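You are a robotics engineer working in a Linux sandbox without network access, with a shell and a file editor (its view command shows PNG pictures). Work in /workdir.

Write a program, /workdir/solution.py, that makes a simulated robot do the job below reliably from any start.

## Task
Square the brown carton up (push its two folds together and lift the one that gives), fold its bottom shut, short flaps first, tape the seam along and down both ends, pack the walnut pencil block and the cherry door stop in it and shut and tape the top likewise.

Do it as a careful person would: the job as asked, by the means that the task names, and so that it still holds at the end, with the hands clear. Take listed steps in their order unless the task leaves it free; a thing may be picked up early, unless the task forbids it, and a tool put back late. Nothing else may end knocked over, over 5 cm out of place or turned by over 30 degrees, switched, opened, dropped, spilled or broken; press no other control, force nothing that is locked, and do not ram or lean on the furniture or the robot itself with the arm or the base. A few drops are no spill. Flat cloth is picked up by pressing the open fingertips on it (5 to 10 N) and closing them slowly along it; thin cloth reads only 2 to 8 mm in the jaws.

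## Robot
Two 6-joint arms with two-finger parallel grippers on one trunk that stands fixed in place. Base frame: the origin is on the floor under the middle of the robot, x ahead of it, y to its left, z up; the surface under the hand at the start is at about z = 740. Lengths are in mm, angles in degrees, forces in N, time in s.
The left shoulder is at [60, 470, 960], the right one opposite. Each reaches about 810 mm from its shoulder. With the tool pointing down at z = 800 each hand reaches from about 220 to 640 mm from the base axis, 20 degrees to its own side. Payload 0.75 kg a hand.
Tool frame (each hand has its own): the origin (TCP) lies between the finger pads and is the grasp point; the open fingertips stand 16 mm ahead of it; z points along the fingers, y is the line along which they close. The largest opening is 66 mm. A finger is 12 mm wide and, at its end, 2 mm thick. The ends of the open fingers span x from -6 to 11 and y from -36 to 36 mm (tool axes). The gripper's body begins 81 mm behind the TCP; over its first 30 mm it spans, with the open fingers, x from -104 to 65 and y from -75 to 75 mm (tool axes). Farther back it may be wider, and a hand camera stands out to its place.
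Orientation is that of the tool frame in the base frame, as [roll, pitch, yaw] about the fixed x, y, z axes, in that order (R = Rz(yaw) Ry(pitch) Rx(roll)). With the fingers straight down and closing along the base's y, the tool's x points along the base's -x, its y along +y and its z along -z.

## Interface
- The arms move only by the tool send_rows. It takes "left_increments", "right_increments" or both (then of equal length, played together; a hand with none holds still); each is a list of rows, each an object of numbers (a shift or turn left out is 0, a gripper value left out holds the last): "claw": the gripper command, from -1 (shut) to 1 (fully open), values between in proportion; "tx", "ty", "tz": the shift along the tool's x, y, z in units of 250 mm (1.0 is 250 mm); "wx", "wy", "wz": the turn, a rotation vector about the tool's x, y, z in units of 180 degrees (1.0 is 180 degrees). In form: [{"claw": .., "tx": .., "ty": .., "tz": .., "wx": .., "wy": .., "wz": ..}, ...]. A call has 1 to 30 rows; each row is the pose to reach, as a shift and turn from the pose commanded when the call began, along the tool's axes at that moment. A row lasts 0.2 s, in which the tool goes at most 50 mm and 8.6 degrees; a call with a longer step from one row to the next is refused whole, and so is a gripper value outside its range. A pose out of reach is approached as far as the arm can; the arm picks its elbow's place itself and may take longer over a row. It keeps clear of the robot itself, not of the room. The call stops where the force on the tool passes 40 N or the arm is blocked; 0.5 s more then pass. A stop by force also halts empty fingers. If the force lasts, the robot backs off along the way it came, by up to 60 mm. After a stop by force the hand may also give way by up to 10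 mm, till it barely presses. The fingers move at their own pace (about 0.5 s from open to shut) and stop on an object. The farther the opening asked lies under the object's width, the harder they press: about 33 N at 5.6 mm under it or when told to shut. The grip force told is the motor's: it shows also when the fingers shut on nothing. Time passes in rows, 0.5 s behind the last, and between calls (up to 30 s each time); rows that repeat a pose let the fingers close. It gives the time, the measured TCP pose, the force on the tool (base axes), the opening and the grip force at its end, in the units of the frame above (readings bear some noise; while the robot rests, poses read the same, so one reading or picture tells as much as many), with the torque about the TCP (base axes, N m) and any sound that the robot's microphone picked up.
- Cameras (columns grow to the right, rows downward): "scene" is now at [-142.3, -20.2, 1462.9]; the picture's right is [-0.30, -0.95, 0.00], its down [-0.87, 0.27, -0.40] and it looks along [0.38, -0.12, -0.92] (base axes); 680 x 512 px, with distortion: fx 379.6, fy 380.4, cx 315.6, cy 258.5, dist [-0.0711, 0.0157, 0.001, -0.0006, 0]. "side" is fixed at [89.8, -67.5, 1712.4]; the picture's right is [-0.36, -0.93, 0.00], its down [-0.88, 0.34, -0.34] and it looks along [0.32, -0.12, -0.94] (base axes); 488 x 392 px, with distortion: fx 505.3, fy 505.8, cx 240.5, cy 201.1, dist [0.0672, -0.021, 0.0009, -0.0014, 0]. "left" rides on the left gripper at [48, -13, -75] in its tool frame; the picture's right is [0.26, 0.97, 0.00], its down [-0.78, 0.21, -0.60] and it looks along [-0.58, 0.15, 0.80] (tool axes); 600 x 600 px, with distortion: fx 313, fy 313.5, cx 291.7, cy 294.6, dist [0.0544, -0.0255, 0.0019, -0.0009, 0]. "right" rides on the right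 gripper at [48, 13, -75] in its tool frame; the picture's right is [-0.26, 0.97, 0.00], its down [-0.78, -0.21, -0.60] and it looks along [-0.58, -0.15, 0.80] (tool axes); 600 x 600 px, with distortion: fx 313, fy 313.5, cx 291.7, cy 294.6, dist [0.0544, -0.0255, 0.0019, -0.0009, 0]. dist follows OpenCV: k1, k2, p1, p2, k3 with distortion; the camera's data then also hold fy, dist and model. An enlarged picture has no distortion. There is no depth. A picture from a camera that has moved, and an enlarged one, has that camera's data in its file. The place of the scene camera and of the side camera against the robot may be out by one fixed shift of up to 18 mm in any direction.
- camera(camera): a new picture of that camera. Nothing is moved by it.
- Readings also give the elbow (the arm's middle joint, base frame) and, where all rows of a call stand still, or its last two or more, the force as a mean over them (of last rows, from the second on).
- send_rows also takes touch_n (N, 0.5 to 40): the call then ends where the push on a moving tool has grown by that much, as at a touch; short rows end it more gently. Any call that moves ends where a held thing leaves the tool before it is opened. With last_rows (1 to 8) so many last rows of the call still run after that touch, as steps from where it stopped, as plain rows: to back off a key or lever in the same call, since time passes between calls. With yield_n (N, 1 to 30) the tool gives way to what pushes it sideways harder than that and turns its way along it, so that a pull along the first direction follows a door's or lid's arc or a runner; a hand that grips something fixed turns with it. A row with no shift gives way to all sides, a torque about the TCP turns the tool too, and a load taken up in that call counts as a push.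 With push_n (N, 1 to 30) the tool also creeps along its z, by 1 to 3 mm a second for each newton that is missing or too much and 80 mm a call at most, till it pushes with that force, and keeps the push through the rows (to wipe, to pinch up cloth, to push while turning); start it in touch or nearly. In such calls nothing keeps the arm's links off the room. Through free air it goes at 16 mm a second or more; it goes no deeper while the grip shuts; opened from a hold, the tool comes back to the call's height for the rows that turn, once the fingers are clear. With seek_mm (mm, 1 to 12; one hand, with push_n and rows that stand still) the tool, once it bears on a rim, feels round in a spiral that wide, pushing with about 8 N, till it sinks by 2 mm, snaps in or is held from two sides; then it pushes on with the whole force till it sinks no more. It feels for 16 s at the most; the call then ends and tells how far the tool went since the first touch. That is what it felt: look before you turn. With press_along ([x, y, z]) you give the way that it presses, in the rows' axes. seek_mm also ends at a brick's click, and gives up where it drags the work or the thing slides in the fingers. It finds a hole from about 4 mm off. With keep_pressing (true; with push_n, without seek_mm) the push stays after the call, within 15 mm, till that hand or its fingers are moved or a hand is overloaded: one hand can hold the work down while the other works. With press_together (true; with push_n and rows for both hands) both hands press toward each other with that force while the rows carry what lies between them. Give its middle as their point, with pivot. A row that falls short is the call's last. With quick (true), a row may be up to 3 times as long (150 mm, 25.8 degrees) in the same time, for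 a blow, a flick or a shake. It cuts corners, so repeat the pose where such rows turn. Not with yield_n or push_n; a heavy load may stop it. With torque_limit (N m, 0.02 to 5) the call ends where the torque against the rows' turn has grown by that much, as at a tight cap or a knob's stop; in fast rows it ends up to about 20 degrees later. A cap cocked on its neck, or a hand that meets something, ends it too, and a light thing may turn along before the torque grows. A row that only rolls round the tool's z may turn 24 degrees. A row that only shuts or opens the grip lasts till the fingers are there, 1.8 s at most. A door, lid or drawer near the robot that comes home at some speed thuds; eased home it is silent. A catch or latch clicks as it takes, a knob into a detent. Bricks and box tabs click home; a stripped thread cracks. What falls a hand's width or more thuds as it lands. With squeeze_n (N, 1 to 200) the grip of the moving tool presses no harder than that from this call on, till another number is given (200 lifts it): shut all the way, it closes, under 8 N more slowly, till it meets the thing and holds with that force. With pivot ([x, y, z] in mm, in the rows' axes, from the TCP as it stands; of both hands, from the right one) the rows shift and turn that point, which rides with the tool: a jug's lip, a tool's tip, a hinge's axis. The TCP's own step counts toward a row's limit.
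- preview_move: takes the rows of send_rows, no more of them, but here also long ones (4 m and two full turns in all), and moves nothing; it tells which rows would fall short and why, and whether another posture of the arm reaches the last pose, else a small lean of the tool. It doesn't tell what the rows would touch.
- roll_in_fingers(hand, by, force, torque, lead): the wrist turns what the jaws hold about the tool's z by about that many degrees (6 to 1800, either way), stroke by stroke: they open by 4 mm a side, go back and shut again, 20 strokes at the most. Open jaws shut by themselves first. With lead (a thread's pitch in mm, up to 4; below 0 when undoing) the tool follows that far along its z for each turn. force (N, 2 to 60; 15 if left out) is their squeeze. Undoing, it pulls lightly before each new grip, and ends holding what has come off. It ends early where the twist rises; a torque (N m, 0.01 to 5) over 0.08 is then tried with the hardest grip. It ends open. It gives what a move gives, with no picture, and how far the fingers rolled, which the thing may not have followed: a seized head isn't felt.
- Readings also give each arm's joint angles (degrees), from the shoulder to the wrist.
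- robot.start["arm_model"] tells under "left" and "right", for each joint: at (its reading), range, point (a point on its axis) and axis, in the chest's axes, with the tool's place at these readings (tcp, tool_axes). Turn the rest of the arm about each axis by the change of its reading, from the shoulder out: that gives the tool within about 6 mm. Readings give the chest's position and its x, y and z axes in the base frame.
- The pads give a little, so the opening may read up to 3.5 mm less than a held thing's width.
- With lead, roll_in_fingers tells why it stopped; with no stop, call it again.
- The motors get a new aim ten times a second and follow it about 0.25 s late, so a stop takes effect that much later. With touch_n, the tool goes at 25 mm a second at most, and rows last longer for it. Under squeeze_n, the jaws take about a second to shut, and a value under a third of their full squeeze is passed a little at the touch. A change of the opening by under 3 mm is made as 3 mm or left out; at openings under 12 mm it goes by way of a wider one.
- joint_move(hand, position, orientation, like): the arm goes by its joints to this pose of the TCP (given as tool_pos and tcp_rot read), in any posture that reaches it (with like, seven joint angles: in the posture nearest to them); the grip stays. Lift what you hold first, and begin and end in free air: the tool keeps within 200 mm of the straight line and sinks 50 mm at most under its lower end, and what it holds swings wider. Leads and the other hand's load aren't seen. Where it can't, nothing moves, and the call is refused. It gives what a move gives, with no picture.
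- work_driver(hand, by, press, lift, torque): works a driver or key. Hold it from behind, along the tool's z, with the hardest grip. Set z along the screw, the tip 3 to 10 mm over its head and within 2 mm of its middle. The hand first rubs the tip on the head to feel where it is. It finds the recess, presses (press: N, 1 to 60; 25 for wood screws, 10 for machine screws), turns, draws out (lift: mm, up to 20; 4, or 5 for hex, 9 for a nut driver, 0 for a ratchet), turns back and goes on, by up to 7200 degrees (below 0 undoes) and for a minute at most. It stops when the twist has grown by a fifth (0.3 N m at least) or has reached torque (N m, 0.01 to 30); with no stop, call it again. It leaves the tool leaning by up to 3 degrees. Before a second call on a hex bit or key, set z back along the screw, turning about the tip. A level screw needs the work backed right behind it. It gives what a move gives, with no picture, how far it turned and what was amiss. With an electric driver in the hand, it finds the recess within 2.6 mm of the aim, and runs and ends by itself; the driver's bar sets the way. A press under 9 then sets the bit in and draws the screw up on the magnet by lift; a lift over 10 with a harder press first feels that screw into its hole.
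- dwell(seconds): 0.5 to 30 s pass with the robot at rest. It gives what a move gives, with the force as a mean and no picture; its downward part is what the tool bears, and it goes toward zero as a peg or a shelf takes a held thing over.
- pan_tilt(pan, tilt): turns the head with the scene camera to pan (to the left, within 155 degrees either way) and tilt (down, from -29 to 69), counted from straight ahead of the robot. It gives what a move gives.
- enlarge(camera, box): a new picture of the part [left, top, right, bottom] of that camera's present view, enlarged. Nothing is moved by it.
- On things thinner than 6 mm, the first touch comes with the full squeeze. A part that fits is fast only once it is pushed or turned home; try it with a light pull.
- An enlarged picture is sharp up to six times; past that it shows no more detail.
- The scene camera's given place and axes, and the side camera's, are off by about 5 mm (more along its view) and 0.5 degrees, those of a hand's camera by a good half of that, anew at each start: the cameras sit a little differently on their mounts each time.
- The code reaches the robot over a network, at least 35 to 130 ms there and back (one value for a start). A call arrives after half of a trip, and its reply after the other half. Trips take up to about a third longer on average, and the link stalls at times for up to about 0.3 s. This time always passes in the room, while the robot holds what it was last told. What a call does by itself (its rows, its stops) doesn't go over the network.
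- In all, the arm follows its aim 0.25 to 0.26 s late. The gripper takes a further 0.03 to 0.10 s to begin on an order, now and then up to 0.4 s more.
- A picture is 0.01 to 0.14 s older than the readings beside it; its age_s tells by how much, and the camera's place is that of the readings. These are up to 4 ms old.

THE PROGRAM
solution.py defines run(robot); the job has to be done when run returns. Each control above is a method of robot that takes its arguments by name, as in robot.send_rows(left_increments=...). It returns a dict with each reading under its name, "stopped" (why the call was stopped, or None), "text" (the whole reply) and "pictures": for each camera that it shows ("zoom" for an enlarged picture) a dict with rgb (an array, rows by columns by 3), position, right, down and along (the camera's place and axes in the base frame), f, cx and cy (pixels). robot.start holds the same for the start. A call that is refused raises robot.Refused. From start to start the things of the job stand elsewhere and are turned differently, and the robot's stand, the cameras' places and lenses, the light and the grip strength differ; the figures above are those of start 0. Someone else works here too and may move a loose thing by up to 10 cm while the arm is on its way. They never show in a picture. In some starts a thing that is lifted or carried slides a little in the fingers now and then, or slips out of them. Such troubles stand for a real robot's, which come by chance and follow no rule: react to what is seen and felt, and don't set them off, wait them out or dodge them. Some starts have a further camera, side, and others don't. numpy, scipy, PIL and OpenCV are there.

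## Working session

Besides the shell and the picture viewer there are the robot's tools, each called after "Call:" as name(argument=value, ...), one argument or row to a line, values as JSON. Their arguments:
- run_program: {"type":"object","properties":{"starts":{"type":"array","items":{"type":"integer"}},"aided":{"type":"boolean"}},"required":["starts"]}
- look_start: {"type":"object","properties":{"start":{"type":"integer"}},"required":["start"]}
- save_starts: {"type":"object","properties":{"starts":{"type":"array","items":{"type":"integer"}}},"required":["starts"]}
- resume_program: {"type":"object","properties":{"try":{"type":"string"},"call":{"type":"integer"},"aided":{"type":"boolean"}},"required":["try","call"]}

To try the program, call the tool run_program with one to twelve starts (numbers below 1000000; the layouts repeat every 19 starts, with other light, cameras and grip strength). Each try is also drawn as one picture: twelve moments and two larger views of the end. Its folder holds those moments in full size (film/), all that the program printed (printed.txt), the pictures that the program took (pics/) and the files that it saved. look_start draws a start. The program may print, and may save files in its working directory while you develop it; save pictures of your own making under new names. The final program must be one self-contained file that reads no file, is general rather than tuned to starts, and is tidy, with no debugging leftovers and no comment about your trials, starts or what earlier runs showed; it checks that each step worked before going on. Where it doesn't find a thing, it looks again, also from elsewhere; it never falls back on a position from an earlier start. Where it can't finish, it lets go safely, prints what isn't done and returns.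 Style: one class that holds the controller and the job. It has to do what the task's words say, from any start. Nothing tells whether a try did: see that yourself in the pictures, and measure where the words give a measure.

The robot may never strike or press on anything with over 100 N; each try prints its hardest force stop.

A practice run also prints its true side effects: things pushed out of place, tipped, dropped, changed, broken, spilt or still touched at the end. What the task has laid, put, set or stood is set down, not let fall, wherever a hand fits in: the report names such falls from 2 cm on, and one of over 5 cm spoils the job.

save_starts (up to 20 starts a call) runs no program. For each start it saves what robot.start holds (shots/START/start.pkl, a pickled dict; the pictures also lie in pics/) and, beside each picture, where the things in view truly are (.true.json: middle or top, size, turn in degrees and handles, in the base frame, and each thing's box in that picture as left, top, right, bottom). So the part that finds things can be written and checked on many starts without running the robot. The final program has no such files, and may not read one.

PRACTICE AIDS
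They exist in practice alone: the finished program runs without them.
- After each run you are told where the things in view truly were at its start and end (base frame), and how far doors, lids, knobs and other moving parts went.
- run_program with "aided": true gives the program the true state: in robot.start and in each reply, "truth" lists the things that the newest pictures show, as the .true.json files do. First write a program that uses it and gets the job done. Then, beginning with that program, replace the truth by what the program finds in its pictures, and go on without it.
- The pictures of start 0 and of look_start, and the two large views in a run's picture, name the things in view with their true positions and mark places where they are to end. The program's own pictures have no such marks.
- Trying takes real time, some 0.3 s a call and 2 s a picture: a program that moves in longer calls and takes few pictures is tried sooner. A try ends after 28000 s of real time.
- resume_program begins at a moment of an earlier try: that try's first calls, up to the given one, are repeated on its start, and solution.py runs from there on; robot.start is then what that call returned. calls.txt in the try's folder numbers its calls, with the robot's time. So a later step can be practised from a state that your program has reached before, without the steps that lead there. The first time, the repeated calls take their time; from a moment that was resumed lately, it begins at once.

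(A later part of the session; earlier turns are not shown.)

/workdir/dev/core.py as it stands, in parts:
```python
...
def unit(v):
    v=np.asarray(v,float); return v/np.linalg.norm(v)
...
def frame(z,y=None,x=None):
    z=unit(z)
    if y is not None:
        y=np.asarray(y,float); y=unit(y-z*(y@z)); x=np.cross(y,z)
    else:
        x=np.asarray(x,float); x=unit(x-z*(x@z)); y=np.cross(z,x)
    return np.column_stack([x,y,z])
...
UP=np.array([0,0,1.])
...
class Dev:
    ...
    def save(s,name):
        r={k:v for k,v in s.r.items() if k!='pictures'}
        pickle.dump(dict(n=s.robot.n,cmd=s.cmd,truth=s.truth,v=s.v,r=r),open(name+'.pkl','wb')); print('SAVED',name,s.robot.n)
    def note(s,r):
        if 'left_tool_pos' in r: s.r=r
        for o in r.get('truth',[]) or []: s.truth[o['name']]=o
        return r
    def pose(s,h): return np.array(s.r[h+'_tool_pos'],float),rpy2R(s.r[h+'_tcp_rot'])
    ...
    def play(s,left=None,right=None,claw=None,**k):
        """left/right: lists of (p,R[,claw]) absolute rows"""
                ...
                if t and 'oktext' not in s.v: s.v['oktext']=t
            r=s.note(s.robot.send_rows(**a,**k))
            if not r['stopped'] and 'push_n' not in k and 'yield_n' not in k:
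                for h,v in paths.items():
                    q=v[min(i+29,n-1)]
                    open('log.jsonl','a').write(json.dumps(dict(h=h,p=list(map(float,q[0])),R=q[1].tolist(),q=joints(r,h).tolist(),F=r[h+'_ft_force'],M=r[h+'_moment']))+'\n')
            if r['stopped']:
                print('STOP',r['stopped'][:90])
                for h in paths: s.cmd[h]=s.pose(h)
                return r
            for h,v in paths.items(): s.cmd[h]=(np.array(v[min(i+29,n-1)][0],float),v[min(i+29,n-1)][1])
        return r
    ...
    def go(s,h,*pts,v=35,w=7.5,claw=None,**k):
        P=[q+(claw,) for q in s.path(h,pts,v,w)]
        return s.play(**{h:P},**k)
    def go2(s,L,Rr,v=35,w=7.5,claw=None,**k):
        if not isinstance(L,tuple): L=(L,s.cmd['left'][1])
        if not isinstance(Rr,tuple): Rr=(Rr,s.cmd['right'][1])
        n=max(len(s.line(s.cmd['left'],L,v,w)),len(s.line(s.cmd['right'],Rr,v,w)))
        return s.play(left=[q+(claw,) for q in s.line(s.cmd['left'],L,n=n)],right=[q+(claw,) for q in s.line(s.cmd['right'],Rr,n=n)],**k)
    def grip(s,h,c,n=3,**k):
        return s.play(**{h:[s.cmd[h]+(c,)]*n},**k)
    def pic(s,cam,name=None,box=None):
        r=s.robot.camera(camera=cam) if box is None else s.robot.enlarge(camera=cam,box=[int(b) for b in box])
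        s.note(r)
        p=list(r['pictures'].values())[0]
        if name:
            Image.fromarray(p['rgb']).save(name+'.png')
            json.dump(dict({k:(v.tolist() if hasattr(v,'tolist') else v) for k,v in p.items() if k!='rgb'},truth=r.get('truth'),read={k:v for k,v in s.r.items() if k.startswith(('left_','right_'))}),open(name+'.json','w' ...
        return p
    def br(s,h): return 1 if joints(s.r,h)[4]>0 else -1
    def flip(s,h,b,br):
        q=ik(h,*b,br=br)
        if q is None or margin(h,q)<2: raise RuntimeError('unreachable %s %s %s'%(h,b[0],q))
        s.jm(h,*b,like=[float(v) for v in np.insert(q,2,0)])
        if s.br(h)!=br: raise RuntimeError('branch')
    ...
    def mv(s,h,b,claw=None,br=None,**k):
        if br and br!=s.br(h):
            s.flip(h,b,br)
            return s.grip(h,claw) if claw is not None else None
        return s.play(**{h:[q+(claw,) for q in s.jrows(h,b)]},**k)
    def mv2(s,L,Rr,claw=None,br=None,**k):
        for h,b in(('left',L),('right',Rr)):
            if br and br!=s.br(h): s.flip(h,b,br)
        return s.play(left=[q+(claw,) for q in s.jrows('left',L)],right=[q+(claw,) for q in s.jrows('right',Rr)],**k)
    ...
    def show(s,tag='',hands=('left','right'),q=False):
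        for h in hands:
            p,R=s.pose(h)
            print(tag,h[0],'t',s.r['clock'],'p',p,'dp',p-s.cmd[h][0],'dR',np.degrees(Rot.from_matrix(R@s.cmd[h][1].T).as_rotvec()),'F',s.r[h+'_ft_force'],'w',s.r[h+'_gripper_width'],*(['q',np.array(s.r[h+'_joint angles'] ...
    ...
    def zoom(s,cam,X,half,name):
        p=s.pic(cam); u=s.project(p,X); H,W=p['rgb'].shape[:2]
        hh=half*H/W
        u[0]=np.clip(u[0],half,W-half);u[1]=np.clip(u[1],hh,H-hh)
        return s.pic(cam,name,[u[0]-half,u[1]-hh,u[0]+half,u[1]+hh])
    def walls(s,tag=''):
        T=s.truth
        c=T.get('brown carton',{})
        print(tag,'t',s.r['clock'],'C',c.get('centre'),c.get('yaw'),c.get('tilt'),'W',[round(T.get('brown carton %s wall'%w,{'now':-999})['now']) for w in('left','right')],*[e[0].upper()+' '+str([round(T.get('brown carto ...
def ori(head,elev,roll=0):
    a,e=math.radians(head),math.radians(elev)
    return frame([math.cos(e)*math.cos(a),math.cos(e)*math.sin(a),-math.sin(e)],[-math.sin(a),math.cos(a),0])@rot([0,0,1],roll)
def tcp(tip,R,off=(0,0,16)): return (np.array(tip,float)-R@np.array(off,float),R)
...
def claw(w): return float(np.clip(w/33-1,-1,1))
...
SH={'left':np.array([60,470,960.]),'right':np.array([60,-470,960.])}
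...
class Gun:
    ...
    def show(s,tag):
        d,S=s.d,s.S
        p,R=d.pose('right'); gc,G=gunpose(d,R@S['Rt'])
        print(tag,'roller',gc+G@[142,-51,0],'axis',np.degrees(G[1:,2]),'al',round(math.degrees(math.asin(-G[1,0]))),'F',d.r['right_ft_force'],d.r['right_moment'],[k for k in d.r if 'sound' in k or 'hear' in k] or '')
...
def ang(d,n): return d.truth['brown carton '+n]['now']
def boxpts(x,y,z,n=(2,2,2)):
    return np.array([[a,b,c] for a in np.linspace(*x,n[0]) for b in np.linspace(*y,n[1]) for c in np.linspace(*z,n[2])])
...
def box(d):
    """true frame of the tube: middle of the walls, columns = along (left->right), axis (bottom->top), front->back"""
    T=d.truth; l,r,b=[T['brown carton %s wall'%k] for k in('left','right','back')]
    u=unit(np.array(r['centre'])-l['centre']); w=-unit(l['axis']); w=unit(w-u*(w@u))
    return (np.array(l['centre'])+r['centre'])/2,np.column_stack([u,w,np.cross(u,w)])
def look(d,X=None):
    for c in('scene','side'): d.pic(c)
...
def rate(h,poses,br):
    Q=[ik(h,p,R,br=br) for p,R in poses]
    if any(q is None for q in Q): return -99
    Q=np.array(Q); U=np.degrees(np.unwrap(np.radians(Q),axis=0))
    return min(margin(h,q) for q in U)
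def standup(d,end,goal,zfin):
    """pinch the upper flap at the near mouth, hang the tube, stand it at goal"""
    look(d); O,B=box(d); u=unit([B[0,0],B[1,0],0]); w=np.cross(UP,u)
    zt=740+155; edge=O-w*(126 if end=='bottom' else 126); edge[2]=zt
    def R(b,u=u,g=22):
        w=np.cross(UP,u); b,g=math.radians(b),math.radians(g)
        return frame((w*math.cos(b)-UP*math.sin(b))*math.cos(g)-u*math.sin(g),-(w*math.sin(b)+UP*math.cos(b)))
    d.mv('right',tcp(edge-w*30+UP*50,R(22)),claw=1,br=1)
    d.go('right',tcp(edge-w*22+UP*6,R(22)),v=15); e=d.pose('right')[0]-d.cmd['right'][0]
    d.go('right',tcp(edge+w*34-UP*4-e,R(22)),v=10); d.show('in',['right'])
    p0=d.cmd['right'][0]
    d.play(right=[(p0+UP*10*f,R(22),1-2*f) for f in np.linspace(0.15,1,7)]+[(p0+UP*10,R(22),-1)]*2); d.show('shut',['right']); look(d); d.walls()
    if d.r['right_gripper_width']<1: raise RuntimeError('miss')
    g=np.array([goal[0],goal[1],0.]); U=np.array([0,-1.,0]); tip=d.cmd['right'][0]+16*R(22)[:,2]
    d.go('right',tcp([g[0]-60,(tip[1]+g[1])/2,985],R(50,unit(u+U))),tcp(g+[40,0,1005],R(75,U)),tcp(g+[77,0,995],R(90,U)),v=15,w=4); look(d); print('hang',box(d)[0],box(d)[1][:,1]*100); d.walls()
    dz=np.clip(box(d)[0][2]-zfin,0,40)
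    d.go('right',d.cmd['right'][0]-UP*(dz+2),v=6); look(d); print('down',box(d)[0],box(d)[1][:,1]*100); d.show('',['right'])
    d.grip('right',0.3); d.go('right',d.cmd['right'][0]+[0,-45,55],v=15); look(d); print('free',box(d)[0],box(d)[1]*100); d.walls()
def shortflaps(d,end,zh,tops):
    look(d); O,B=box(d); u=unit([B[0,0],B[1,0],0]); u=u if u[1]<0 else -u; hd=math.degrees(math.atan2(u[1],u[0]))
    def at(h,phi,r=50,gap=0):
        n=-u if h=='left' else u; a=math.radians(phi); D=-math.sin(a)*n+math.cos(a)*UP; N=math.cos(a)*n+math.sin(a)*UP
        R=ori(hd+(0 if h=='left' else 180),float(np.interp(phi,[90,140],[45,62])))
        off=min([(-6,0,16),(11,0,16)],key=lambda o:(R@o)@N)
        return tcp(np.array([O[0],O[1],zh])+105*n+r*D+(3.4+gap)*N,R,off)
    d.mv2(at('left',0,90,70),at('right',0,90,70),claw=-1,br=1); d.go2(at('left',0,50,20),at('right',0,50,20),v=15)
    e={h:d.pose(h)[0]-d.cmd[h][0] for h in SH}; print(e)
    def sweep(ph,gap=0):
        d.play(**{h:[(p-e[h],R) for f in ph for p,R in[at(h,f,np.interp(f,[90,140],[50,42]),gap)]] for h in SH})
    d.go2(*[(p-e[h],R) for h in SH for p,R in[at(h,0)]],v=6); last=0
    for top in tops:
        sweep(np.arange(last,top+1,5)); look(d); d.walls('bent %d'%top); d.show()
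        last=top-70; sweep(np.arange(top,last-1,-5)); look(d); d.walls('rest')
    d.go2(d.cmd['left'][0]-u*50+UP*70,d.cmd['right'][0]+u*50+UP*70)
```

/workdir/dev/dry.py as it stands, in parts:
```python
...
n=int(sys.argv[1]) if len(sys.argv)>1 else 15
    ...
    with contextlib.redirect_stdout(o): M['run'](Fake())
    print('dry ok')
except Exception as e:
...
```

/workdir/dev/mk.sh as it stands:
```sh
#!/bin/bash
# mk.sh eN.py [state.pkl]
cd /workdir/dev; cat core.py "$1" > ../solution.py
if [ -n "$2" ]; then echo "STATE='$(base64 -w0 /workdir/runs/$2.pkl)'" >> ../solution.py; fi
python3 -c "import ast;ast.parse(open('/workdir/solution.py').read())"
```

Call:
resume_program(
  try="029_start15",
  call=69,
  aided=true,
)

```text
start 15: the program ran to its end; ended at 190 s after 52 calls; force stops 0; side effects: order left bottom is still touched; picture: runs/030_start15/film.png
truly, at the start (base frame, mm): brown carton middle [445.0, -130.0, 742.0], turned -90.0 degrees; walnut pencil block middle [553.0, 168.0, 759.0], turned -99.0 degrees; brown carton inside top [400.0, -130.0, 818.0], turned -90.0 degrees; cherry door stop middle [381.0, 168.0, 757.0], turned 78.0 degrees; brown carton left bottom flap middle [360.0, -100.0, 748.0], turned to 0.0 degrees (shut 90.0, open 0.0); brown carton front bottom flap middle [356.0, -130.0, 742.0], turned to 0.0 degrees (shut 90.0, open 0.0); brown carton left wall middle [445.0, -100.0, 748.0], turned to 2.0 degrees (shut 90.0, open 0.0); brown carton back bottom flap middle [356.0, -280.0, 751.0], turned to 0.0 degrees (shut 90.0, open 0.0); brown carton back wall middle [445.0, -280.0, 751.0], turned to 178.0 degrees (shut 90.0, open 0.0); brown carton right bottom flap middle [360.0, -310.0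, 744.0], turned to -0.0 degrees (shut 90.0, open 0.0); brown carton left top flap middle [530.0, -100.0, 748.0], turned to 0.0 degrees (shut 90.0, open 0.0); brown carton front top flap middle [534.0, -130.0, 742.0], turned to 0.0 degrees (shut 90.0, open 0.0); brown carton right wall middle [445.0, -310.0, 744.0], turned to 2.0 degrees (shut 90.0, open 0.0); brown carton back top flap middle [534.0, -280.0, 751.0], turned to 0.0 degrees (shut 90.0, open 0.0); red tape gun middle [465.0, -480.0, 769.0], turned 0.0 degrees; carton leaflet middle [745.0, -130.0, 873.0], turned -90.0 degrees
truly, at the end (base frame, mm): brown carton middle [391.0, -150.0, 866.0], turned -20.0 degrees; walnut pencil block middle [553.0, 168.0, 759.0], turned -99.0 degrees; cherry door stop middle [385.0, 168.0, 757.0], turned 80.0 degrees; brown carton front bottom flap middle [390.0, -150.0, 955.0], turned to -0.5 degrees (shut 90.0, open 0.0); brown carton left bottom flap middle [353.0, -67.0, 951.0], turned to 0.4 degrees (shut 90.0, open 0.0); brown carton back bottom flap middle [514.0, -59.0, 955.0], turned to -0.8 degrees (shut 90.0, open 0.0); brown carton left wall middle [353.0, -67.0, 866.0], turned to 55.7 degrees (shut 90.0, open 0.0); brown carton back wall middle [514.0, -60.0, 866.0], turned to 124.3 degrees (shut 90.0, open 0.0); brown carton right bottom flap middle [551.0, -143.0, 951.0], turned to 1.2 degrees (shut 90.0, open 0.0); brown carton right wall middle [552.0, -143.0, 866.0], turned to 55.7 degrees (shut 90.0, open 0.0); brown carton front top flap middle [391.0, -150.0, 778.0], turned to 0.2 degrees (shut 90.0, open 0.0); brown carton left top flap middle [353.0, -66.0, 782.0], turned to -1.3 degrees (shut 90.0, open 0.0); brown carton back top flap middle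 [514.0, -59.0, 778.0], turned to -0.8 degrees (shut 90.0, open 0.0); brown carton right top flap middle [552.0, -143.0, 782.0], turned to -0.0 degrees (shut 90.0, open 0.0); red tape gun middle [465.0, -480.0, 769.0], turned 0.0 degrees; carton leaflet middle [745.0, -130.0, 873.0], turned -90.0 degrees
truly, parts that move: brown carton left bottom flap turns from 90 (shut) to 0 (open) degrees: 0 at the start, 0 to 1.5 on the way, 0.4 at the end; brown carton front bottom flap turns from 90 (shut) to 0 (open) degrees: 0 at the start, -0.6 to 0.3 on the way, -0.5 at the end; brown carton left wall turns from 90 (shut) to 0 (open) degrees: 2 at the start, 2 to 135 on the way, 55.7 at the end; brown carton back bottom flap turns from 90 (shut) to 0 (open) degrees: 0 at the start, -13.6 to 3.4 on the way, -0.8 at the end; brown carton back wall turns from 90 (shut) to 0 (open) degrees: 178 at the start, 45 to 178 on the way, 124.3 at the end; brown carton right bottom flap turns from 90 (shut) to 0 (open) degrees: -0 at the start, -0.1 to 1.2 on the way, 1.2 at the end; brown carton left top flap turns from 90 (shut) to 0 (open) degrees: 0 at the start, -1.3 to 0 on the way, -1.3 at the end; brown carton front top flap turns from 90 (shut) to 0 (open) degrees: 0 at the start, -0.2 to 1.3 on the way, 0.2 at the end
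in r t 134.2 p [329.2 -50.1 898.5] dp [1.9 2.  7.4] dR [ 0.5 -0.5 -0.1] F [0.0, 0.2, 0.4] w 66.0
shut r t 136.6 p [330.3 -50.8 902.2] dp [3.  1.3 1.1] dR [-1.4 -1.2  0.4] F [0.8, -0.1, 2.3] w 3.4
 t 136.6 C [435.0, -40.0, 742.0] -109.0 0 W [83, 83] B [0, 0, 0, -14] T [0, 0, 1, 0]
hang [ 419.5 -107.   892.5] [  3.  -16.6 -98.6]
 t 141.4 C [350.0, -75.0, 885.0] -92.0 88 W [66, 66] B [0, 0, 0, -2] T [-1, 0, 1, 0]
down [ 415.5 -105.5  880. ] [ -6.  -14.7 -98.7]
 r t 143.2 p [ 488.9 -135.1  990. ] dp [1.9 0.9 8.7] dR [ 0.6 -0.3 -0.8] F [0.7, -0.8, 2.7] w 2.4
free [ 403.5 -127.   866. ] [[  -4.2    0.    99.9]
 [ -99.9    0.    -4.2]
 [   0.  -100.     0. ]]
 t 146.5 C [332.0, -98.0, 866.0] -92.0 90 W [69, 69] B [0, 0, 0, 1] T [-1, 0, 1, 0]
SAVED stand 88
{'left': array([19.1, 16. , 15.9]), 'right': array([ 0.5, -0.8,  4.1])}
bent 90 t 159.1 C [347.0, -84.0, 866.0] -58.0 90 W [25, 25] B [2, 1, 0, 0] T [-1, 0, 0, 0]
 l t 159.1 p [419.8 -68.4 941.1] dp [32.9 16.1 22. ] dR [-1.  -0.5  3.4] F [0.0, 2.5, 2.0] w 0.0
 r t 159.1 p [ 405.  -186.5  936.5] dp [ 4.5 -1.8  5.6] dR [ 0.3 -0.6 -0.4] F [-0.3, -1.6, 1.6] w 0.0
rest t 162.9 C [329.0, -126.0, 869.0] -51.0 89 W [56, 56] B [2, 1, 0, 0] T [-1, 0, 0, 0]
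bent 120 t 167.9 C [342.0, -106.0, 867.0] -50.0 90 W [30, 30] B [2, 1, -1, -1] T [-1, 0, 1, 0]
 l t 167.9 p [417.9 -68.8 929.7] dp [30.8 10.  33.4] dR [-2.8 -1.1  3.6] F [-3.2, 3.8, 7.6] w 0.0
 r t 167.9 p [ 399.  -190.9  910.1] dp [-1.3 -0.5  2. ] dR [ 0.7 -0.  -0.3] F [-2.3, -1.0, 0.5] w 0.0
rest t 171.8 C [350.0, -143.0, 875.0] -34.0 85 W [44, 44] B [1, 1, 0, -1] T [-1, 0, 1, 0]
bent 135 t 176.2 C [378.0, -176.0, 868.0] -23.0 91 W [47, 47] B [1, 1, 0, -1] T [-1, 0, 0, 0]
 l t 176.2 p [415.4 -66.7 927.6] dp [28.   5.6 39.5] dR [-3.7 -1.   3.4] F [-3.0, 3.7, 10.5] w 0.0
 r t 176.2 p [ 399.  -197.3  900.9] dp [-1.  -0.4  1. ] dR [ 0.4 -0.  -0.1] F [-2.6, -2.2, 0.6] w 0.0
rest t 180.0 C [384.0, -171.0, 878.0] -14.0 88 W [43, 43] B [1, 1, 0, -1] T [-1, 0, 0, -1]
bent 150 t 184.5 C [402.0, -191.0, 872.0] -15.0 92 W [54, 54] B [1, 1, 0, -1] T [-1, 0, 0, 0]
 l t 184.5 p [415.2 -62.3 926.9] dp [27.4  1.9 45.7] dR [-4.1 -1.6  3.3] F [1.1, -1.9, 15.7] w 0.0
 r t 184.5 p [ 400.5 -202.2  898.2] dp [0.9 2.8 5.2] dR [ 0.6 -0.6  0.1] F [-0.6, -0.6, 1.8] w 0.0
rest t 188.3 C [386.0, -166.0, 867.0] -12.0 89 W [39, 39] B [1, 1, 0, -1] T [-1, 0, 0, -1]
SAVED short 121
```

```bash
cd /workdir/dev; python3 - <<'E'
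s=open('core.py').read()
s=s.replace("for h in paths: s.cmd[h]=s.pose(h)\n                return r","for h in SH: s.cmd[h]=s.pose(h)\n                return r")
s=s.replace("claw=-1,br=1); d.go2(at('left',0,50,20)","claw=claw(54),br=1); d.go2(at('left',0,50,20)")
s=s.replace("look(d); d.walls('bent %d'%top); d.show()","look(d); d.walls('bent %d'%top); print(d.r['left_ft_force'],d.r['right_ft_force'],d.pose('left')[0]-d.cmd['left'][0]-e['left'],d.pose('right')[0]-d.cmd['right'][0]-e['right']); d.zoom('scene',[O[0],O[1],920],90,'s%d'%top)\n        if abs(ang(d,'left wall')-90)>30: raise RuntimeError('collapsed')")
s=s.replace("last=top-70;","last=max(0,top-70);")
s+='''
def corners(d,rhos,z=885):
    look(d); O,B=box(d); T=d.truth; a=unit(np.array(T['brown carton back wall']['centre'])-O)
    D=105*B[:,0]+75*a; D=unit([D[0],D[1],0]); D=D if D[1]<0 else -D; hd=math.degrees(math.atan2(D[1],D[0])); O[2]=z
    def at(r,dz=0): return tcp(O-r*D+dz*UP,ori(hd,32),(-6,0,16)),tcp(O+r*D+dz*UP,ori(hd+180,32),(-6,0,16))
    d.mv2(*at(215,90),claw=claw(42),br=-1); d.go2(*at(175),v=20); d.show()
    for r in rhos: d.go2(*at(r),v=6); look(d); d.walls(r)
    d.go2(*at(170),v=6); d.go2(*at(215,90)); look(d); d.walls('rest')
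'''
open('core.py','w').write(s)
E
cat > e17.py <<'E'
def run(robot):
    d=Dev(robot); d.mv('right',tcp([450,-330,1050],ori(90,45)))
    corners(d,(125,105,85)); d.save('sq2')
    shortflaps(d,'bottom',912.5,(30,60,90,120,135,150)); d.pic('scene','b'); d.save('short')
E
./mk.sh e17.py 030_start15/stand; python3 dry.py
```

```text
    d.mv2(*at(215,90),claw=claw(42),br=-1); d.go2(*at(175),v=20); d.show()
    ~~~~~^^^^^^^^^^^^^^^^^^^^^^^^^^^^^^^^^
  File "/workdir/solution.py", line 146, in mv2
    if br and br!=s.br(h): s.flip(h,b,br)
                           ~~~~~~^^^^^^^^
  File "/workdir/solution.py", line 122, in flip
    if q is None or margin(h,q)<2: raise RuntimeError('unreachable %s %s %s'%(h,b[0],q))
                                   ^^^^^^^^^^^^^^^^^^^^^^^^^^^^^^^^^^^^^^^^^^^^^^^^^^^^^
RuntimeError: unreachable right [ 504.9 -335.4  978.4] [  -2.    37.3   67.7 -129.4 -104.3   61.7]
```

```bash
cd /workdir/dev; python3 - <<'E'
s=open('core.py').read()
s=s.replace("""            if br and br!=s.br(h): s.flip(h,b,br)
""","""            w=br
            if isinstance(br,list):
                P=[b]+[x[h=='right'] for x in br]; w=max((1,-1),key=lambda v:min(rate(h,P,v),25)+3*(v==s.br(h))); print('branch',h,w,round(rate(h,P,w)))
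            if w and w!=s.br(h): s.flip(h,b,w)
""")
s=s.replace("claw=claw(42),br=-1)","claw=claw(42),br=[at(175),at(130),at(85)])")
s=s.replace("claw=claw(54),br=1)","claw=claw(54),br=[(at('left',f),at('right',f)) for f in(0,45,90,120,150)])")
open('core.py','w').write(s)
E
./mk.sh e17.py 030_start15/stand; python3 dry.py
```

```text
dry ok
```

Call:
resume_program(
  try="030_start15",
  call=88,
  aided=true,
)

```text
start 15: the program crashed; ended at 172 s after 28 calls; force stops 0; side effects: order left bottom is still touched; order right bottom is still touched; picture: runs/031_start15/film.png
truly, at the start (base frame, mm): brown carton middle [445.0, -130.0, 742.0], turned -90.0 degrees; walnut pencil block middle [553.0, 168.0, 759.0], turned -99.0 degrees; brown carton inside top [400.0, -130.0, 818.0], turned -90.0 degrees; cherry door stop middle [381.0, 168.0, 757.0], turned 78.0 degrees; brown carton left bottom flap middle [360.0, -100.0, 748.0], turned to 0.0 degrees (shut 90.0, open 0.0); brown carton front bottom flap middle [356.0, -130.0, 742.0], turned to 0.0 degrees (shut 90.0, open 0.0); brown carton left wall middle [445.0, -100.0, 748.0], turned to 2.0 degrees (shut 90.0, open 0.0); brown carton back bottom flap middle [356.0, -280.0, 751.0], turned to 0.0 degrees (shut 90.0, open 0.0); brown carton back wall middle [445.0, -280.0, 751.0], turned to 178.0 degrees (shut 90.0, open 0.0); brown carton right bottom flap middle [360.0, -310.0, 744.0], turned to -0.0 degrees (shut 90.0, open 0.0); brown carton left top flap middle [530.0, -100.0, 748.0], turned to 0.0 degrees (shut 90.0, open 0.0); brown carton front top flap middle [534.0, -130.0, 742.0], turned to 0.0 degrees (shut 90.0, open 0.0); brown carton right wall middle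 [445.0, -310.0, 744.0], turned to 2.0 degrees (shut 90.0, open 0.0); brown carton back top flap middle [534.0, -280.0, 751.0], turned to 0.0 degrees (shut 90.0, open 0.0); red tape gun middle [465.0, -480.0, 769.0], turned 0.0 degrees; carton leaflet middle [745.0, -130.0, 873.0], turned -90.0 degrees
truly, at the end (base frame, mm): brown carton middle [283.0, -157.0, 866.0], turned -23.0 degrees; walnut pencil block middle [553.0, 168.0, 759.0], turned -99.0 degrees; brown carton inside top [313.0, -87.0, 911.0], turned -23.0 degrees; cherry door stop middle [385.0, 168.0, 757.0], turned 80.0 degrees; brown carton left bottom flap middle [251.0, -77.0, 951.0], turned to 1.4 degrees (shut 90.0, open 0.0); brown carton right bottom flap middle [446.0, -160.0, 951.0], turned to 0.9 degrees (shut 90.0, open 0.0); brown carton front bottom flap middle [283.0, -157.0, 955.0], turned to 0.3 degrees (shut 90.0, open 0.0); brown carton left wall middle [251.0, -76.0, 866.0], turned to 52.7 degrees (shut 90.0, open 0.0); brown carton back bottom flap middle [414.0, -80.0, 955.0], turned to 1.1 degrees (shut 90.0, open 0.0); brown carton right wall middle [447.0, -160.0, 866.0], turned to 52.7 degrees (shut 90.0, open 0.0); brown carton back wall middle [414.0, -79.0, 866.0], turned to 127.3 degrees (shut 90.0, open 0.0); brown carton left top flap middle [251.0, -75.0, 782.0], turned to -1.1 degrees (shut 90.0, open 0.0); brown carton right top flap middle [446.0, -161.0, 782.0], turned to -0.0 degrees (shut 90.0, open 0.0); brown carton front top flap middle [283.0, -157.0, 778.0], turned to 1.1 degrees (shut 90.0, open 0.0); brown carton back top flap middle [414.0, -79.0, 778.0], turned to 0.3 degrees (shut 90.0, open 0.0); red tape gun middle [465.0, -480.0, 769.0], turned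 0.0 degrees
truly, parts that move: brown carton left bottom flap turns from 90 (shut) to 0 (open) degrees: 0 at the start, 0 to 1.4 on the way, 1.4 at the end; brown carton front bottom flap turns from 90 (shut) to 0 (open) degrees: 0 at the start, 0 to 0.3 on the way, 0.3 at the end; brown carton left wall turns from 90 (shut) to 0 (open) degrees: 2 at the start, 2 to 84 on the way, 52.7 at the end; brown carton back bottom flap turns from 90 (shut) to 0 (open) degrees: 0 at the start, -13.6 to 3.4 on the way, 1.1 at the end; brown carton back wall turns from 90 (shut) to 0 (open) degrees: 178 at the start, 96 to 178 on the way, 127.3 at the end; brown carton right bottom flap turns from 90 (shut) to 0 (open) degrees: -0 at the start, -0.1 to 0.9 on the way, 0.9 at the end; brown carton left top flap turns from 90 (shut) to 0 (open) degrees: 0 at the start, -1.2 to 0 on the way, -1.1 at the end; brown carton front top flap turns from 90 (shut) to 0 (open) degrees: 0 at the start, 0 to 1.3 on the way, 1.1 at the end
branch left 1 4
branch right 1 22
 l t 152.0 p [339.9  54.7 903.8] dp [20.3  9.3 15.4] dR [-0.7 -0.3  3.2] F [-0.8, 2.3, 1.3] w 41.9
 r t 152.0 p [ 489.2 -299.   891.5] dp [1.8 0.4 3.1] dR [ 0.5 -0.2 -0. ] F [0.6, -1.2, 2.1] w 42.4
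125 t 155.0 C [325.0, -116.0, 866.0] -94.0 90 W [81, 81] B [0, 0, 0, 1] T [-1, 0, 1, 0]
105 t 156.6 C [267.0, -161.0, 866.0] -65.0 90 W [78, 78] B [0, 0, 0, 1] T [-1, 0, 1, 0]
85 t 158.2 C [284.0, -80.0, 873.0] -67.0 86 W [43, 43] B [0, 0, 0, 1] T [-1, 0, 1, 0]
rest t 163.3 C [262.0, -121.0, 866.0] -64.0 90 W [62, 62] B [0, 0, 0, 1] T [-1, 0, 1, 0]
SAVED sq2 106
branch left 1 14
branch right 1 34
{'left': array([20.7, 10.8, 15.3]), 'right': array([ 1.4, -0.6, -1.6])}
bent 30 t 172.0 C [283.0, -157.0, 866.0] -23.0 90 W [53, 53] B [1, 1, 0, 1] T [-1, 0, 1, 0]
[-1.3, 4.0, -0.3] [3.9, -0.1, -0.2] [ 2.6 -3.4  1.9] [ 2.  -1.6 -3.1]
Traceback (most recent call last):
  File "solution.py", line 336, in run
    shortflaps(d,'bottom',912.5,(30,60,90,120,135,150)); d.pic('scene','b'); d.save('short')
    ~~~~~~~~~~^^^^^^^^^^^^^^^^^^^^^^^^^^^^^^^^^^^^^^^^^
  File "solution.py", line 322, in shortflaps
    if abs(ang(d,'left wall')-90)>30: raise RuntimeError('collapsed')
                                      ^^^^^^^^^^^^^^^^^^^^^^^^^^^^^^^
RuntimeError: collapsed
```

```bash
cd /workdir/dev; python3 - <<'E'
s=open('core.py').read()
s=s.replace("    def br(s,h):","    def sync(s,h): s.flip(h,s.cmd[h],s.br(h))\n    def br(s,h):")
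s=s.replace("""    d.go('right',d.cmd['right'][0]-UP*(dz+2),v=6); look(d); print('down',box(d)[0],box(d)[1][:,1]*100); d.show('',['right'])
""","""    d.go('right',d.cmd['right'][0]-UP*(dz+10),v=6); look(d); print('down',box(d)[0],box(d)[1][:,1]*100); d.show('',['right']); d.walls()
    if end=='bottom':
        b=np.array(d.truth['brown carton back wall']['centre']); L=ori(-80,35)
        at=lambda y,z=885:tcp([b[0]-108,b[1]+108+y,z],L,(-6,0,16))
        d.mv('left',at(120,950),claw=-1); d.go('left',at(95),v=20); d.go('left',at(-45),v=8); look(d); d.walls('pushed')
        d.go('left',at(40),v=8); d.go('left',at(100,970)); look(d); d.walls('left off')
""")
open('core.py','w').write(s)
E
cat > e16.py <<'E'
def run(robot):
    d=Dev(robot)
    d.mv('left',tcp([330,200,1000],ori(-70,45))); d.sync('left'); d.show()
    standup(d,'bottom',(410,-130),866); d.save('stand'); d.pic('scene','a')
    d.mv('right',tcp([400,-330,1050],ori(90,45)))
    shortflaps(d,'bottom',912.5,(20,45,90,120,135,150)); d.pic('scene','b'); d.save('short')
E
./mk.sh e16.py 029_start15/sq; python3 dry.py
```

```text
dry ok
```

Call:
resume_program(
  try="029_start15",
  call=69,
  aided=true,
)

```text
start 15: the program crashed; ended at 173 s after 49 calls; force stops 0; side effects: order back bottom is still touched; order right bottom is still touched; order left bottom is still touched; picture: runs/032_start15/film.png
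truly, at the start (base frame, mm): brown carton middle [445.0, -130.0, 742.0], turned -90.0 degrees; walnut pencil block middle [553.0, 168.0, 759.0], turned -99.0 degrees; brown carton inside top [400.0, -130.0, 818.0], turned -90.0 degrees; cherry door stop middle [381.0, 168.0, 757.0], turned 78.0 degrees; brown carton left bottom flap middle [360.0, -100.0, 748.0], turned to 0.0 degrees (shut 90.0, open 0.0); brown carton front bottom flap middle [356.0, -130.0, 742.0], turned to 0.0 degrees (shut 90.0, open 0.0); brown carton left wall middle [445.0, -100.0, 748.0], turned to 2.0 degrees (shut 90.0, open 0.0); brown carton back bottom flap middle [356.0, -280.0, 751.0], turned to 0.0 degrees (shut 90.0, open 0.0); brown carton back wall middle [445.0, -280.0, 751.0], turned to 178.0 degrees (shut 90.0, open 0.0); brown carton right bottom flap middle [360.0, -310.0, 744.0], turned to -0.0 degrees (shut 90.0, open 0.0); brown carton left top flap middle [530.0, -100.0, 748.0], turned to 0.0 degrees (shut 90.0, open 0.0); brown carton front top flap middle [534.0, -130.0, 742.0], turned to 0.0 degrees (shut 90.0, open 0.0); brown carton right wall middle [445.0, -310.0, 744.0], turned to 2.0 degrees (shut 90.0, open 0.0); brown carton back top flap middle [534.0, -280.0, 751.0], turned to 0.0 degrees (shut 90.0, open 0.0); red tape gun middle [465.0, -480.0, 769.0], turned 0.0 degrees; carton leaflet middle [745.0, -130.0, 873.0], turned -90.0 degrees
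truly, at the end (base frame, mm): brown carton middle [307.0, -143.0, 866.0], turned -44.0 degrees; walnut pencil block middle [553.0, 168.0, 759.0], turned -99.0 degrees; brown carton inside top [361.0, -88.0, 911.0], turned -44.0 degrees; cherry door stop middle [385.0, 168.0, 757.0], turned 80.0 degrees; brown carton right bottom flap middle [458.0, -209.0, 951.0], turned to 1.5 degrees (shut 90.0, open 0.0); brown carton back bottom flap middle [459.0, -127.0, 955.0], turned to 0.2 degrees (shut 90.0, open 0.0); brown carton right wall middle [459.0, -210.0, 866.0], turned to 49.1 degrees (shut 90.0, open 0.0); brown carton left bottom flap middle [308.0, -61.0, 951.0], turned to 1.9 degrees (shut 90.0, open 0.0); brown carton front bottom flap middle [307.0, -143.0, 955.0], turned to 0.2 degrees (shut 90.0, open 0.0); brown carton back wall middle [459.0, -127.0, 866.0], turned to 130.9 degrees (shut 90.0, open 0.0); brown carton left wall middle [308.0, -60.0, 866.0], turned to 49.2 degrees (shut 90.0, open 0.0); brown carton right top flap middle [458.0, -210.0, 782.0], turned to 0.0 degrees (shut 90.0, open 0.0); brown carton back top flap middle [459.0, -127.0, 778.0], turned to 0.7 degrees (shut 90.0, open 0.0); brown carton left top flap middle [308.0, -59.0, 782.0], turned to -1.2 degrees (shut 90.0, open 0.0); brown carton front top flap middle [308.0, -142.0, 778.0], turned to 1.0 degrees (shut 90.0, open 0.0); red tape gun middle [465.0, -480.0, 769.0], turned 0.0 degrees
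truly, parts that move: brown carton left bottom flap turns from 90 (shut) to 0 (open) degrees: 0 at the start, 0 to 4.4 on the way, 1.9 at the end; brown carton front bottom flap turns from 90 (shut) to 0 (open) degrees: 0 at the start, 0 to 0.3 on the way, 0.2 at the end; brown carton left wall turns from 90 (shut) to 0 (open) degrees: 2 at the start, 2 to 110 on the way, 49.2 at the end; brown carton back bottom flap turns from 90 (shut) to 0 (open) degrees: 0 at the start, -13.6 to 4.2 on the way, 0.2 at the end; brown carton back wall turns from 90 (shut) to 0 (open) degrees: 178 at the start, 70 to 178 on the way, 130.9 at the end; brown carton right bottom flap turns from 90 (shut) to 0 (open) degrees: -0 at the start, -0 to 3.1 on the way, 1.5 at the end; brown carton left top flap turns from 90 (shut) to 0 (open) degrees: 0 at the start, -1.2 to 0 on the way, -1.2 at the end; brown carton front top flap turns from 90 (shut) to 0 (open) degrees: 0 at the start, 0 to 1.4 on the way, 1 at the end
 l t 126.8 p [ 326.3  211.2 1010.3] dp [ 0.2  0.6 -1. ] dR [0.1 0.  0.2] F [0.4, 0.2, 1.8] w 0.0
 r t 126.8 p [ 393.9 -338.1  990.2] dp [-1.   0.8 -2.1] dR [ 0.6  0.6 -0.1] F [1.0, -0.2, -0.4] w 50.2
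in r t 135.0 p [329.6 -50.5 898.3] dp [2.4 1.9 7. ] dR [ 0.4 -0.5 -0.2] F [0.3, -0.3, 1.1] w 66.0
shut r t 137.4 p [330.3 -51.3 902.1] dp [3.1 1.1 0.8] dR [-1.5 -1.2  0.3] F [-0.4, 0.3, 2.0] w 3.4
 t 137.4 C [435.0, -41.0, 742.0] -109.0 0 W [83, 83] B [0, 0, 0, -14] T [0, 0, 1, 0]
hang [ 419.5 -107.5  892.5] [  3.  -16.5 -98.6]
 t 142.4 C [350.0, -76.0, 885.0] -92.0 88 W [66, 66] B [0, 0, 0, -2] T [-1, 0, 1, 0]
down [ 421.5 -108.   879.5] [ -7.  -13.2 -98.9]
 r t 144.6 p [ 495.2 -139.3  988.2] dp [ 8.2 -3.3 14.9] dR [ 1.3 -1.2 -1.2] F [3.0, -2.6, 14.0] w 2.4
 t 144.6 C [350.0, -79.0, 881.0] -92.0 94 W [70, 70] B [0, 0, 0, 4] T [-1, 0, 1, 3]
pushed t 151.8 C [347.0, -184.0, 893.0] -91.0 94 W [110, 110] B [0, 0, 0, 4] T [-1, 0, 1, 3]
left off t 156.1 C [341.0, -114.0, 885.0] -92.0 94 W [83, 83] B [0, 0, 0, 4] T [-1, 0, 1, 3]
free [ 410.  -137.5  866. ] [[   3.8   -0.    99.9]
 [ -99.9    0.     3.8]
 [   0.  -100.     0. ]]
 t 159.2 C [334.0, -130.0, 866.0] -88.0 90 W [82, 82] B [0, 0, 0, 1] T [-1, 0, 1, 1]
SAVED stand 98
branch left 1 22
branch right 1 46
{'left': array([ -2.6,   4.7, -11. ]), 'right': array([ 0.6, -0. ,  3.7])}
bent 20 t 167.9 C [319.0, -139.0, 866.0] -64.0 90 W [67, 67] B [4, 3, 0, 1] T [-1, 0, 1, 1]
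[-3.7, 4.7, -0.1] [-2.2, -2.6, -0.5] [4.9 1.3 0.6] [-1.7 -3.6 -3.4]
rest t 170.2 C [319.0, -139.0, 866.0] -64.0 90 W [67, 67] B [1, 1, 0, 1] T [-1, 0, 1, 1]
bent 45 t 173.1 C [307.0, -143.0, 866.0] -44.0 90 W [49, 49] B [2, 2, 0, 0] T [-1, 0, 1, 1]
[-2.4, 5.3, 2.4] [-3.4, -2.2, 0.4] [3.5 0.8 3.1] [-1.  -4.1 -3. ]
Traceback (most recent call last):
  File "solution.py", line 344, in run
    shortflaps(d,'bottom',912.5,(20,45,90,120,135,150)); d.pic('scene','b'); d.save('short')
    ~~~~~~~~~~^^^^^^^^^^^^^^^^^^^^^^^^^^^^^^^^^^^^^^^^^
  File "solution.py", line 328, in shortflaps
    if abs(ang(d,'left wall')-90)>30: raise RuntimeError('collapsed')
                                      ^^^^^^^^^^^^^^^^^^^^^^^^^^^^^^^
RuntimeError: collapsed
```

```bash
cd /workdir/dev; cat >> core.py <<'E'
def boxes(h,w):
    sg=1 if h=='right' else -1; B=[('rail',(-20,20),(-77,77),(-100,-76)),('d405',(-120,-65),(-25,25),(-137,-93)),('cube',(40,65),(13*sg-12,13*sg+12),(-98,-75)),('body',(-60,30),(-25,25),(-230,-100))]
    for f in(1/3,2/3,1):
        for s_ in(1,-1): B.append(('fing',(-6-20*f,11+14*f*f),tuple(sorted((s_*w/2,s_*(w/2+2+20*f)))),(16-65*f,16-65*(f-1/3))))
    return B
def cloud(B,step=12):
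    return [(b[0],boxpts(*b[1:],[int((v[1]-v[0])/step)+2 for v in b[1:]])) for b in B]
def gap(A,pa,Ra,B,pb,Rb):
    best=(999,'')
    for na,P in cloud(A):
        Q=(P@Ra.T+pa-pb)@Rb
        for b in B:
            lo,hi=np.array(b[1:]).T; D=np.linalg.norm(np.maximum(np.maximum(lo-Q,Q-hi),0),axis=1).min()
            if D<best[0]: best=(round(D),na+'-'+b[0])
    return best
def hands_gap(L,Rr,wl=0,wr=0): return gap(boxes('left',wl),*L,boxes('right',wr),*Rr)
def upright(d):
    look(d); O,B=box(d); u=unit([B[0,0],B[1,0],0]); u=u if u[1]<0 else -u
    return np.array([O[0],O[1],0]),u,np.cross(UP,u),math.degrees(math.atan2(u[1],u[0]))
def longwall(d,O,w,side):
    b=np.array(d.truth['brown carton back wall']['centre']); b[2]=0
    return b if (b-O)@w*side>0 else 2*O-b
def pinch(d,h,X,u,g=25):
    s=1 if h=='left' else -1; g=math.radians(g); z=-UP*math.cos(g)+s*u*math.sin(g)
    R=frame(z,x=s*u); a=tcp(X-z*75,R); b=tcp(X,R)
    br=max((1,-1),key=lambda v:rate(h,[a,b],v)); print('pinch',h,br,rate(h,[a,b],br))
    d.mv(h,a,claw=1,br=br); d.go(h,tcp(X-z*45,R),v=15); e=d.pose(h)[0]-d.cmd[h][0]; d.go(h,(b[0]-e,R),v=12); d.grip(h,-1,n=4); d.show('pinched',[h])
def shortpose(h,H,n,phi,r,gap=0,skew=0,elev=None):
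    a=math.radians(phi); D=-math.sin(a)*n+math.cos(a)*UP; N=math.cos(a)*n+math.sin(a)*UP
    R=ori(math.degrees(math.atan2(-n[1],-n[0]))+skew,elev or float(np.interp(phi,[90,140],[45,62])))
    return tcp(H+r*D+(3.4+gap)*N,R,min([(-6,0,16),(11,0,16)],key=lambda o:(R@o)@N))
E
cat > e18.py <<'E'
def run(robot):
    d=Dev(robot); O,u,w,hd=upright(d); b=longwall(d,O,w,1)
    pinch(d,'right',b+u*45+UP*955,u); d.go('right',d.cmd['right'][0]-UP*2); O,u,w,hd=upright(d); d.walls(); b=longwall(d,O,w,1); d.save('held')
    def at(f,gap=0,r=None): return shortpose('left',b-u*105-w*np.interp(f,[20,50],[32,60])+UP*912.5,-u,f,r or np.interp(f,[90,140],[52,42]),gap,np.interp(f,[20,70],[15,0]))
    print([hands_gap(at(f),d.cmd['right']) for f in(0,60,90,120,150)])
    d.mv('left',at(0,70,90),claw=-1,br=1); d.go('left',at(0,30),v=15); e=d.pose('left')[0]-d.cmd['left'][0]; print(e)
    def sweep(ph): d.play(left=[(p-e,R) for f in ph for p,R in[at(f)]])
    p,R=at(0); d.go('left',(p-e,R),v=6); last=0
    for top,back in((15,15),(30,30),(60,-10),(90,10),(120,40),(150,60)):
        sweep(np.arange(last,top+1,5)); look(d); d.walls('bent %d'%top); print(d.r['left_ft_force'],d.pose('left')[0]-d.cmd['left'][0]-e,d.r['right_ft_force']); d.zoom('scene',O+UP*920,90,'s%d'%top)
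        if top>=30 and ang(d,'left bottom flap')<10: return
        last=back
        if back<top: sweep(np.arange(top,last-1,-5)); look(d); d.walls('rest')
    d.go('left',d.cmd['left'][0]-u*40+UP*90); d.note(d.robot.dwell(seconds=10)); look(d); d.walls('later'); d.save('short1')
E
./mk.sh e18.py 032_start15/stand; sed -i "s/    print('dry ok')/    print('dry ok'); print(''.join(l for l in o.getvalue().splitlines(True) if len(sys.argv)>2 and any(k in l for k in sys.argv[2:])))/" dry.py; python3 dry.py 15 "pinch " "[("
```

```text
dry ok
pinch right 1 43.671385186931204
[(139, 'fing-fing'), (89, 'fing-fing'), (75, 'd405-cube'), (56, 'd405-cube'), (61, 'd405-cube')]
```

Call:
resume_program(
  try="032_start15",
  call=98,
  aided=true,
)

```text
start 15: the program ran to its end; ended at 179 s after 22 calls; force stops 0; side effects: order left bottom is still touched; order back bottom is still touched; picture: runs/033_start15/film.png
truly, at the start (base frame, mm): brown carton middle [445.0, -130.0, 742.0], turned -90.0 degrees; walnut pencil block middle [553.0, 168.0, 759.0], turned -99.0 degrees; brown carton inside top [400.0, -130.0, 818.0], turned -90.0 degrees; cherry door stop middle [381.0, 168.0, 757.0], turned 78.0 degrees; brown carton left bottom flap middle [360.0, -100.0, 748.0], turned to 0.0 degrees (shut 90.0, open 0.0); brown carton front bottom flap middle [356.0, -130.0, 742.0], turned to 0.0 degrees (shut 90.0, open 0.0); brown carton left wall middle [445.0, -100.0, 748.0], turned to 2.0 degrees (shut 90.0, open 0.0); brown carton back bottom flap middle [356.0, -280.0, 751.0], turned to 0.0 degrees (shut 90.0, open 0.0); brown carton back wall middle [445.0, -280.0, 751.0], turned to 178.0 degrees (shut 90.0, open 0.0); brown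 carton right bottom flap middle [360.0, -310.0, 744.0], turned to -0.0 degrees (shut 90.0, open 0.0); brown carton left top flap middle [530.0, -100.0, 748.0], turned to 0.0 degrees (shut 90.0, open 0.0); brown carton front top flap middle [534.0, -130.0, 742.0], turned to 0.0 degrees (shut 90.0, open 0.0); brown carton right wall middle [445.0, -310.0, 744.0], turned to 2.0 degrees (shut 90.0, open 0.0); brown carton back top flap middle [534.0, -280.0, 751.0], turned to 0.0 degrees (shut 90.0, open 0.0); red tape gun middle [465.0, -480.0, 769.0], turned 0.0 degrees; carton leaflet middle [745.0, -130.0, 873.0], turned -90.0 degrees
truly, at the end (base frame, mm): brown carton middle [339.0, -192.0, 867.0], turned -89.0 degrees; walnut pencil block middle [553.0, 168.0, 759.0], turned -99.0 degrees; brown carton inside top [416.0, -190.0, 911.0], turned -89.0 degrees; cherry door stop middle [385.0, 168.0, 757.0], turned 80.0 degrees; brown carton back bottom flap middle [488.0, -154.0, 955.0], turned to 0.1 degrees (shut 90.0, open 0.0); brown carton left bottom flap middle [412.0, -72.0, 951.0], turned to 8.2 degrees (shut 90.0, open 0.0); brown carton left wall middle [411.0, -66.0, 867.0], turned to 103.3 degrees (shut 90.0, open 0.0); brown carton back wall middle [488.0, -154.0, 867.0], turned to 76.7 degrees (shut 90.0, open 0.0); brown carton right bottom flap middle [416.0, -280.0, 951.0], turned to -0.0 degrees (shut 90.0, open 0.0); brown carton right wall middle [416.0, -280.0, 866.0], turned to 103.3 degrees (shut 90.0, open 0.0); brown carton front bottom flap middle [339.0, -192.0, 955.0], turned to 0.2 degrees (shut 90.0, open 0.0); brown carton left top flap middle [411.0, -65.0, 782.0], turned to -1.2 degrees (shut 90.0, open 0.0); brown carton back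 top flap middle [487.0, -154.0, 778.0], turned to 0.8 degrees (shut 90.0, open 0.0); brown carton right top flap middle [416.0, -280.0, 782.0], turned to 0.0 degrees (shut 90.0, open 0.0); brown carton front top flap middle [340.0, -192.0, 778.0], turned to 1.3 degrees (shut 90.0, open 0.0); carton leaflet middle [745.0, -130.0, 873.0], turned -90.0 degrees
truly, parts that move: brown carton left bottom flap turns from 90 (shut) to 0 (open) degrees: 0 at the start, 0 to 8.2 on the way, 8.2 at the end; brown carton front bottom flap turns from 90 (shut) to 0 (open) degrees: 0 at the start, 0 to 0.3 on the way, 0.2 at the end; brown carton left wall turns from 90 (shut) to 0 (open) degrees: 2 at the start, 2 to 110 on the way, 103.3 at the end; brown carton back bottom flap turns from 90 (shut) to 0 (open) degrees: 0 at the start, -13.6 to 4.2 on the way, 0.1 at the end; brown carton back wall turns from 90 (shut) to 0 (open) degrees: 178 at the start, 70 to 178 on the way, 76.7 at the end; brown carton right bottom flap turns from 90 (shut) to 0 (open) degrees: -0 at the start, -0 to -0 on the way, -0 at the end; brown carton left top flap turns from 90 (shut) to 0 (open) degrees: 0 at the start, -1.2 to 0 on the way, -1.2 at the end; brown carton front top flap turns from 90 (shut) to 0 (open) degrees: 0 at the start, 0 to 1.4 on the way, 1.3 at the end
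pinch right 1 43.671385186931204
pinched r t 169.3 p [ 489.  -196.9  972.4] dp [ 1.6 -0.6  4.6] dR [ 0.4 -0.3 -0. ] F [-2.3, -0.6, 2.2] w 2.4
 t 170.1 C [334.0, -137.0, 866.0] -88.0 90 W [82, 82] B [0, 0, 0, 0] T [-1, 0, 1, 1]
SAVED held 107
[(130, 'fing-fing'), (81, 'fing-fing'), (68, 'd405-cube'), (48, 'd405-cube'), (53, 'd405-cube')]
[ -3.4   2.9 -10.2]
bent 15 t 176.4 C [334.0, -143.0, 867.0] -88.0 90 W [84, 84] B [4, 0, 0, 0] T [-1, 0, 1, 1]
[-4.2, 6.1, -0.5] [ 9.2  5.8 -1.2] [-0.9, -0.6, 5.1]
bent 30 t 178.6 C [339.0, -192.0, 867.0] -89.0 90 W [103, 103] B [8, 0, 0, 0] T [-1, 0, 1, 1]
[-3.3, 5.5, 0.4] [11.5  7.1 -1.8] [0.4, -1.0, 6.0]
```

```bash
cd /workdir/dev; python3 - <<'E'
s=open('e18.py').read()
s=s.replace("""    pinch(d,'right',b+u*45+UP*955,u); d.go('right',d.cmd['right'][0]-UP*2); O,u,w,hd=upright(d); d.walls(); b=longwall(d,O,w,1); d.save('held')
""","")
s=s.replace("[52,42]","[60,45]").replace("((15,15),(30,30),(60,-10),(90,10),(120,40),(150,60))","((30,30),(45,45),(60,60),(75,-10),(100,20),(125,40),(150,60))")
s=s.replace("if top>=30 and ang(d,'left bottom flap')<10: return","if top>=60 and ang(d,'left bottom flap')<10: return")
s=s.replace("""    print([hands_gap(at(f),d.cmd['right']) for f in(0,60,90,120,150)])
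""","")
open('e18.py','w').write(s)
E
./mk.sh e18.py 033_start15/held; python3 dry.py
```

```text
dry ok
```

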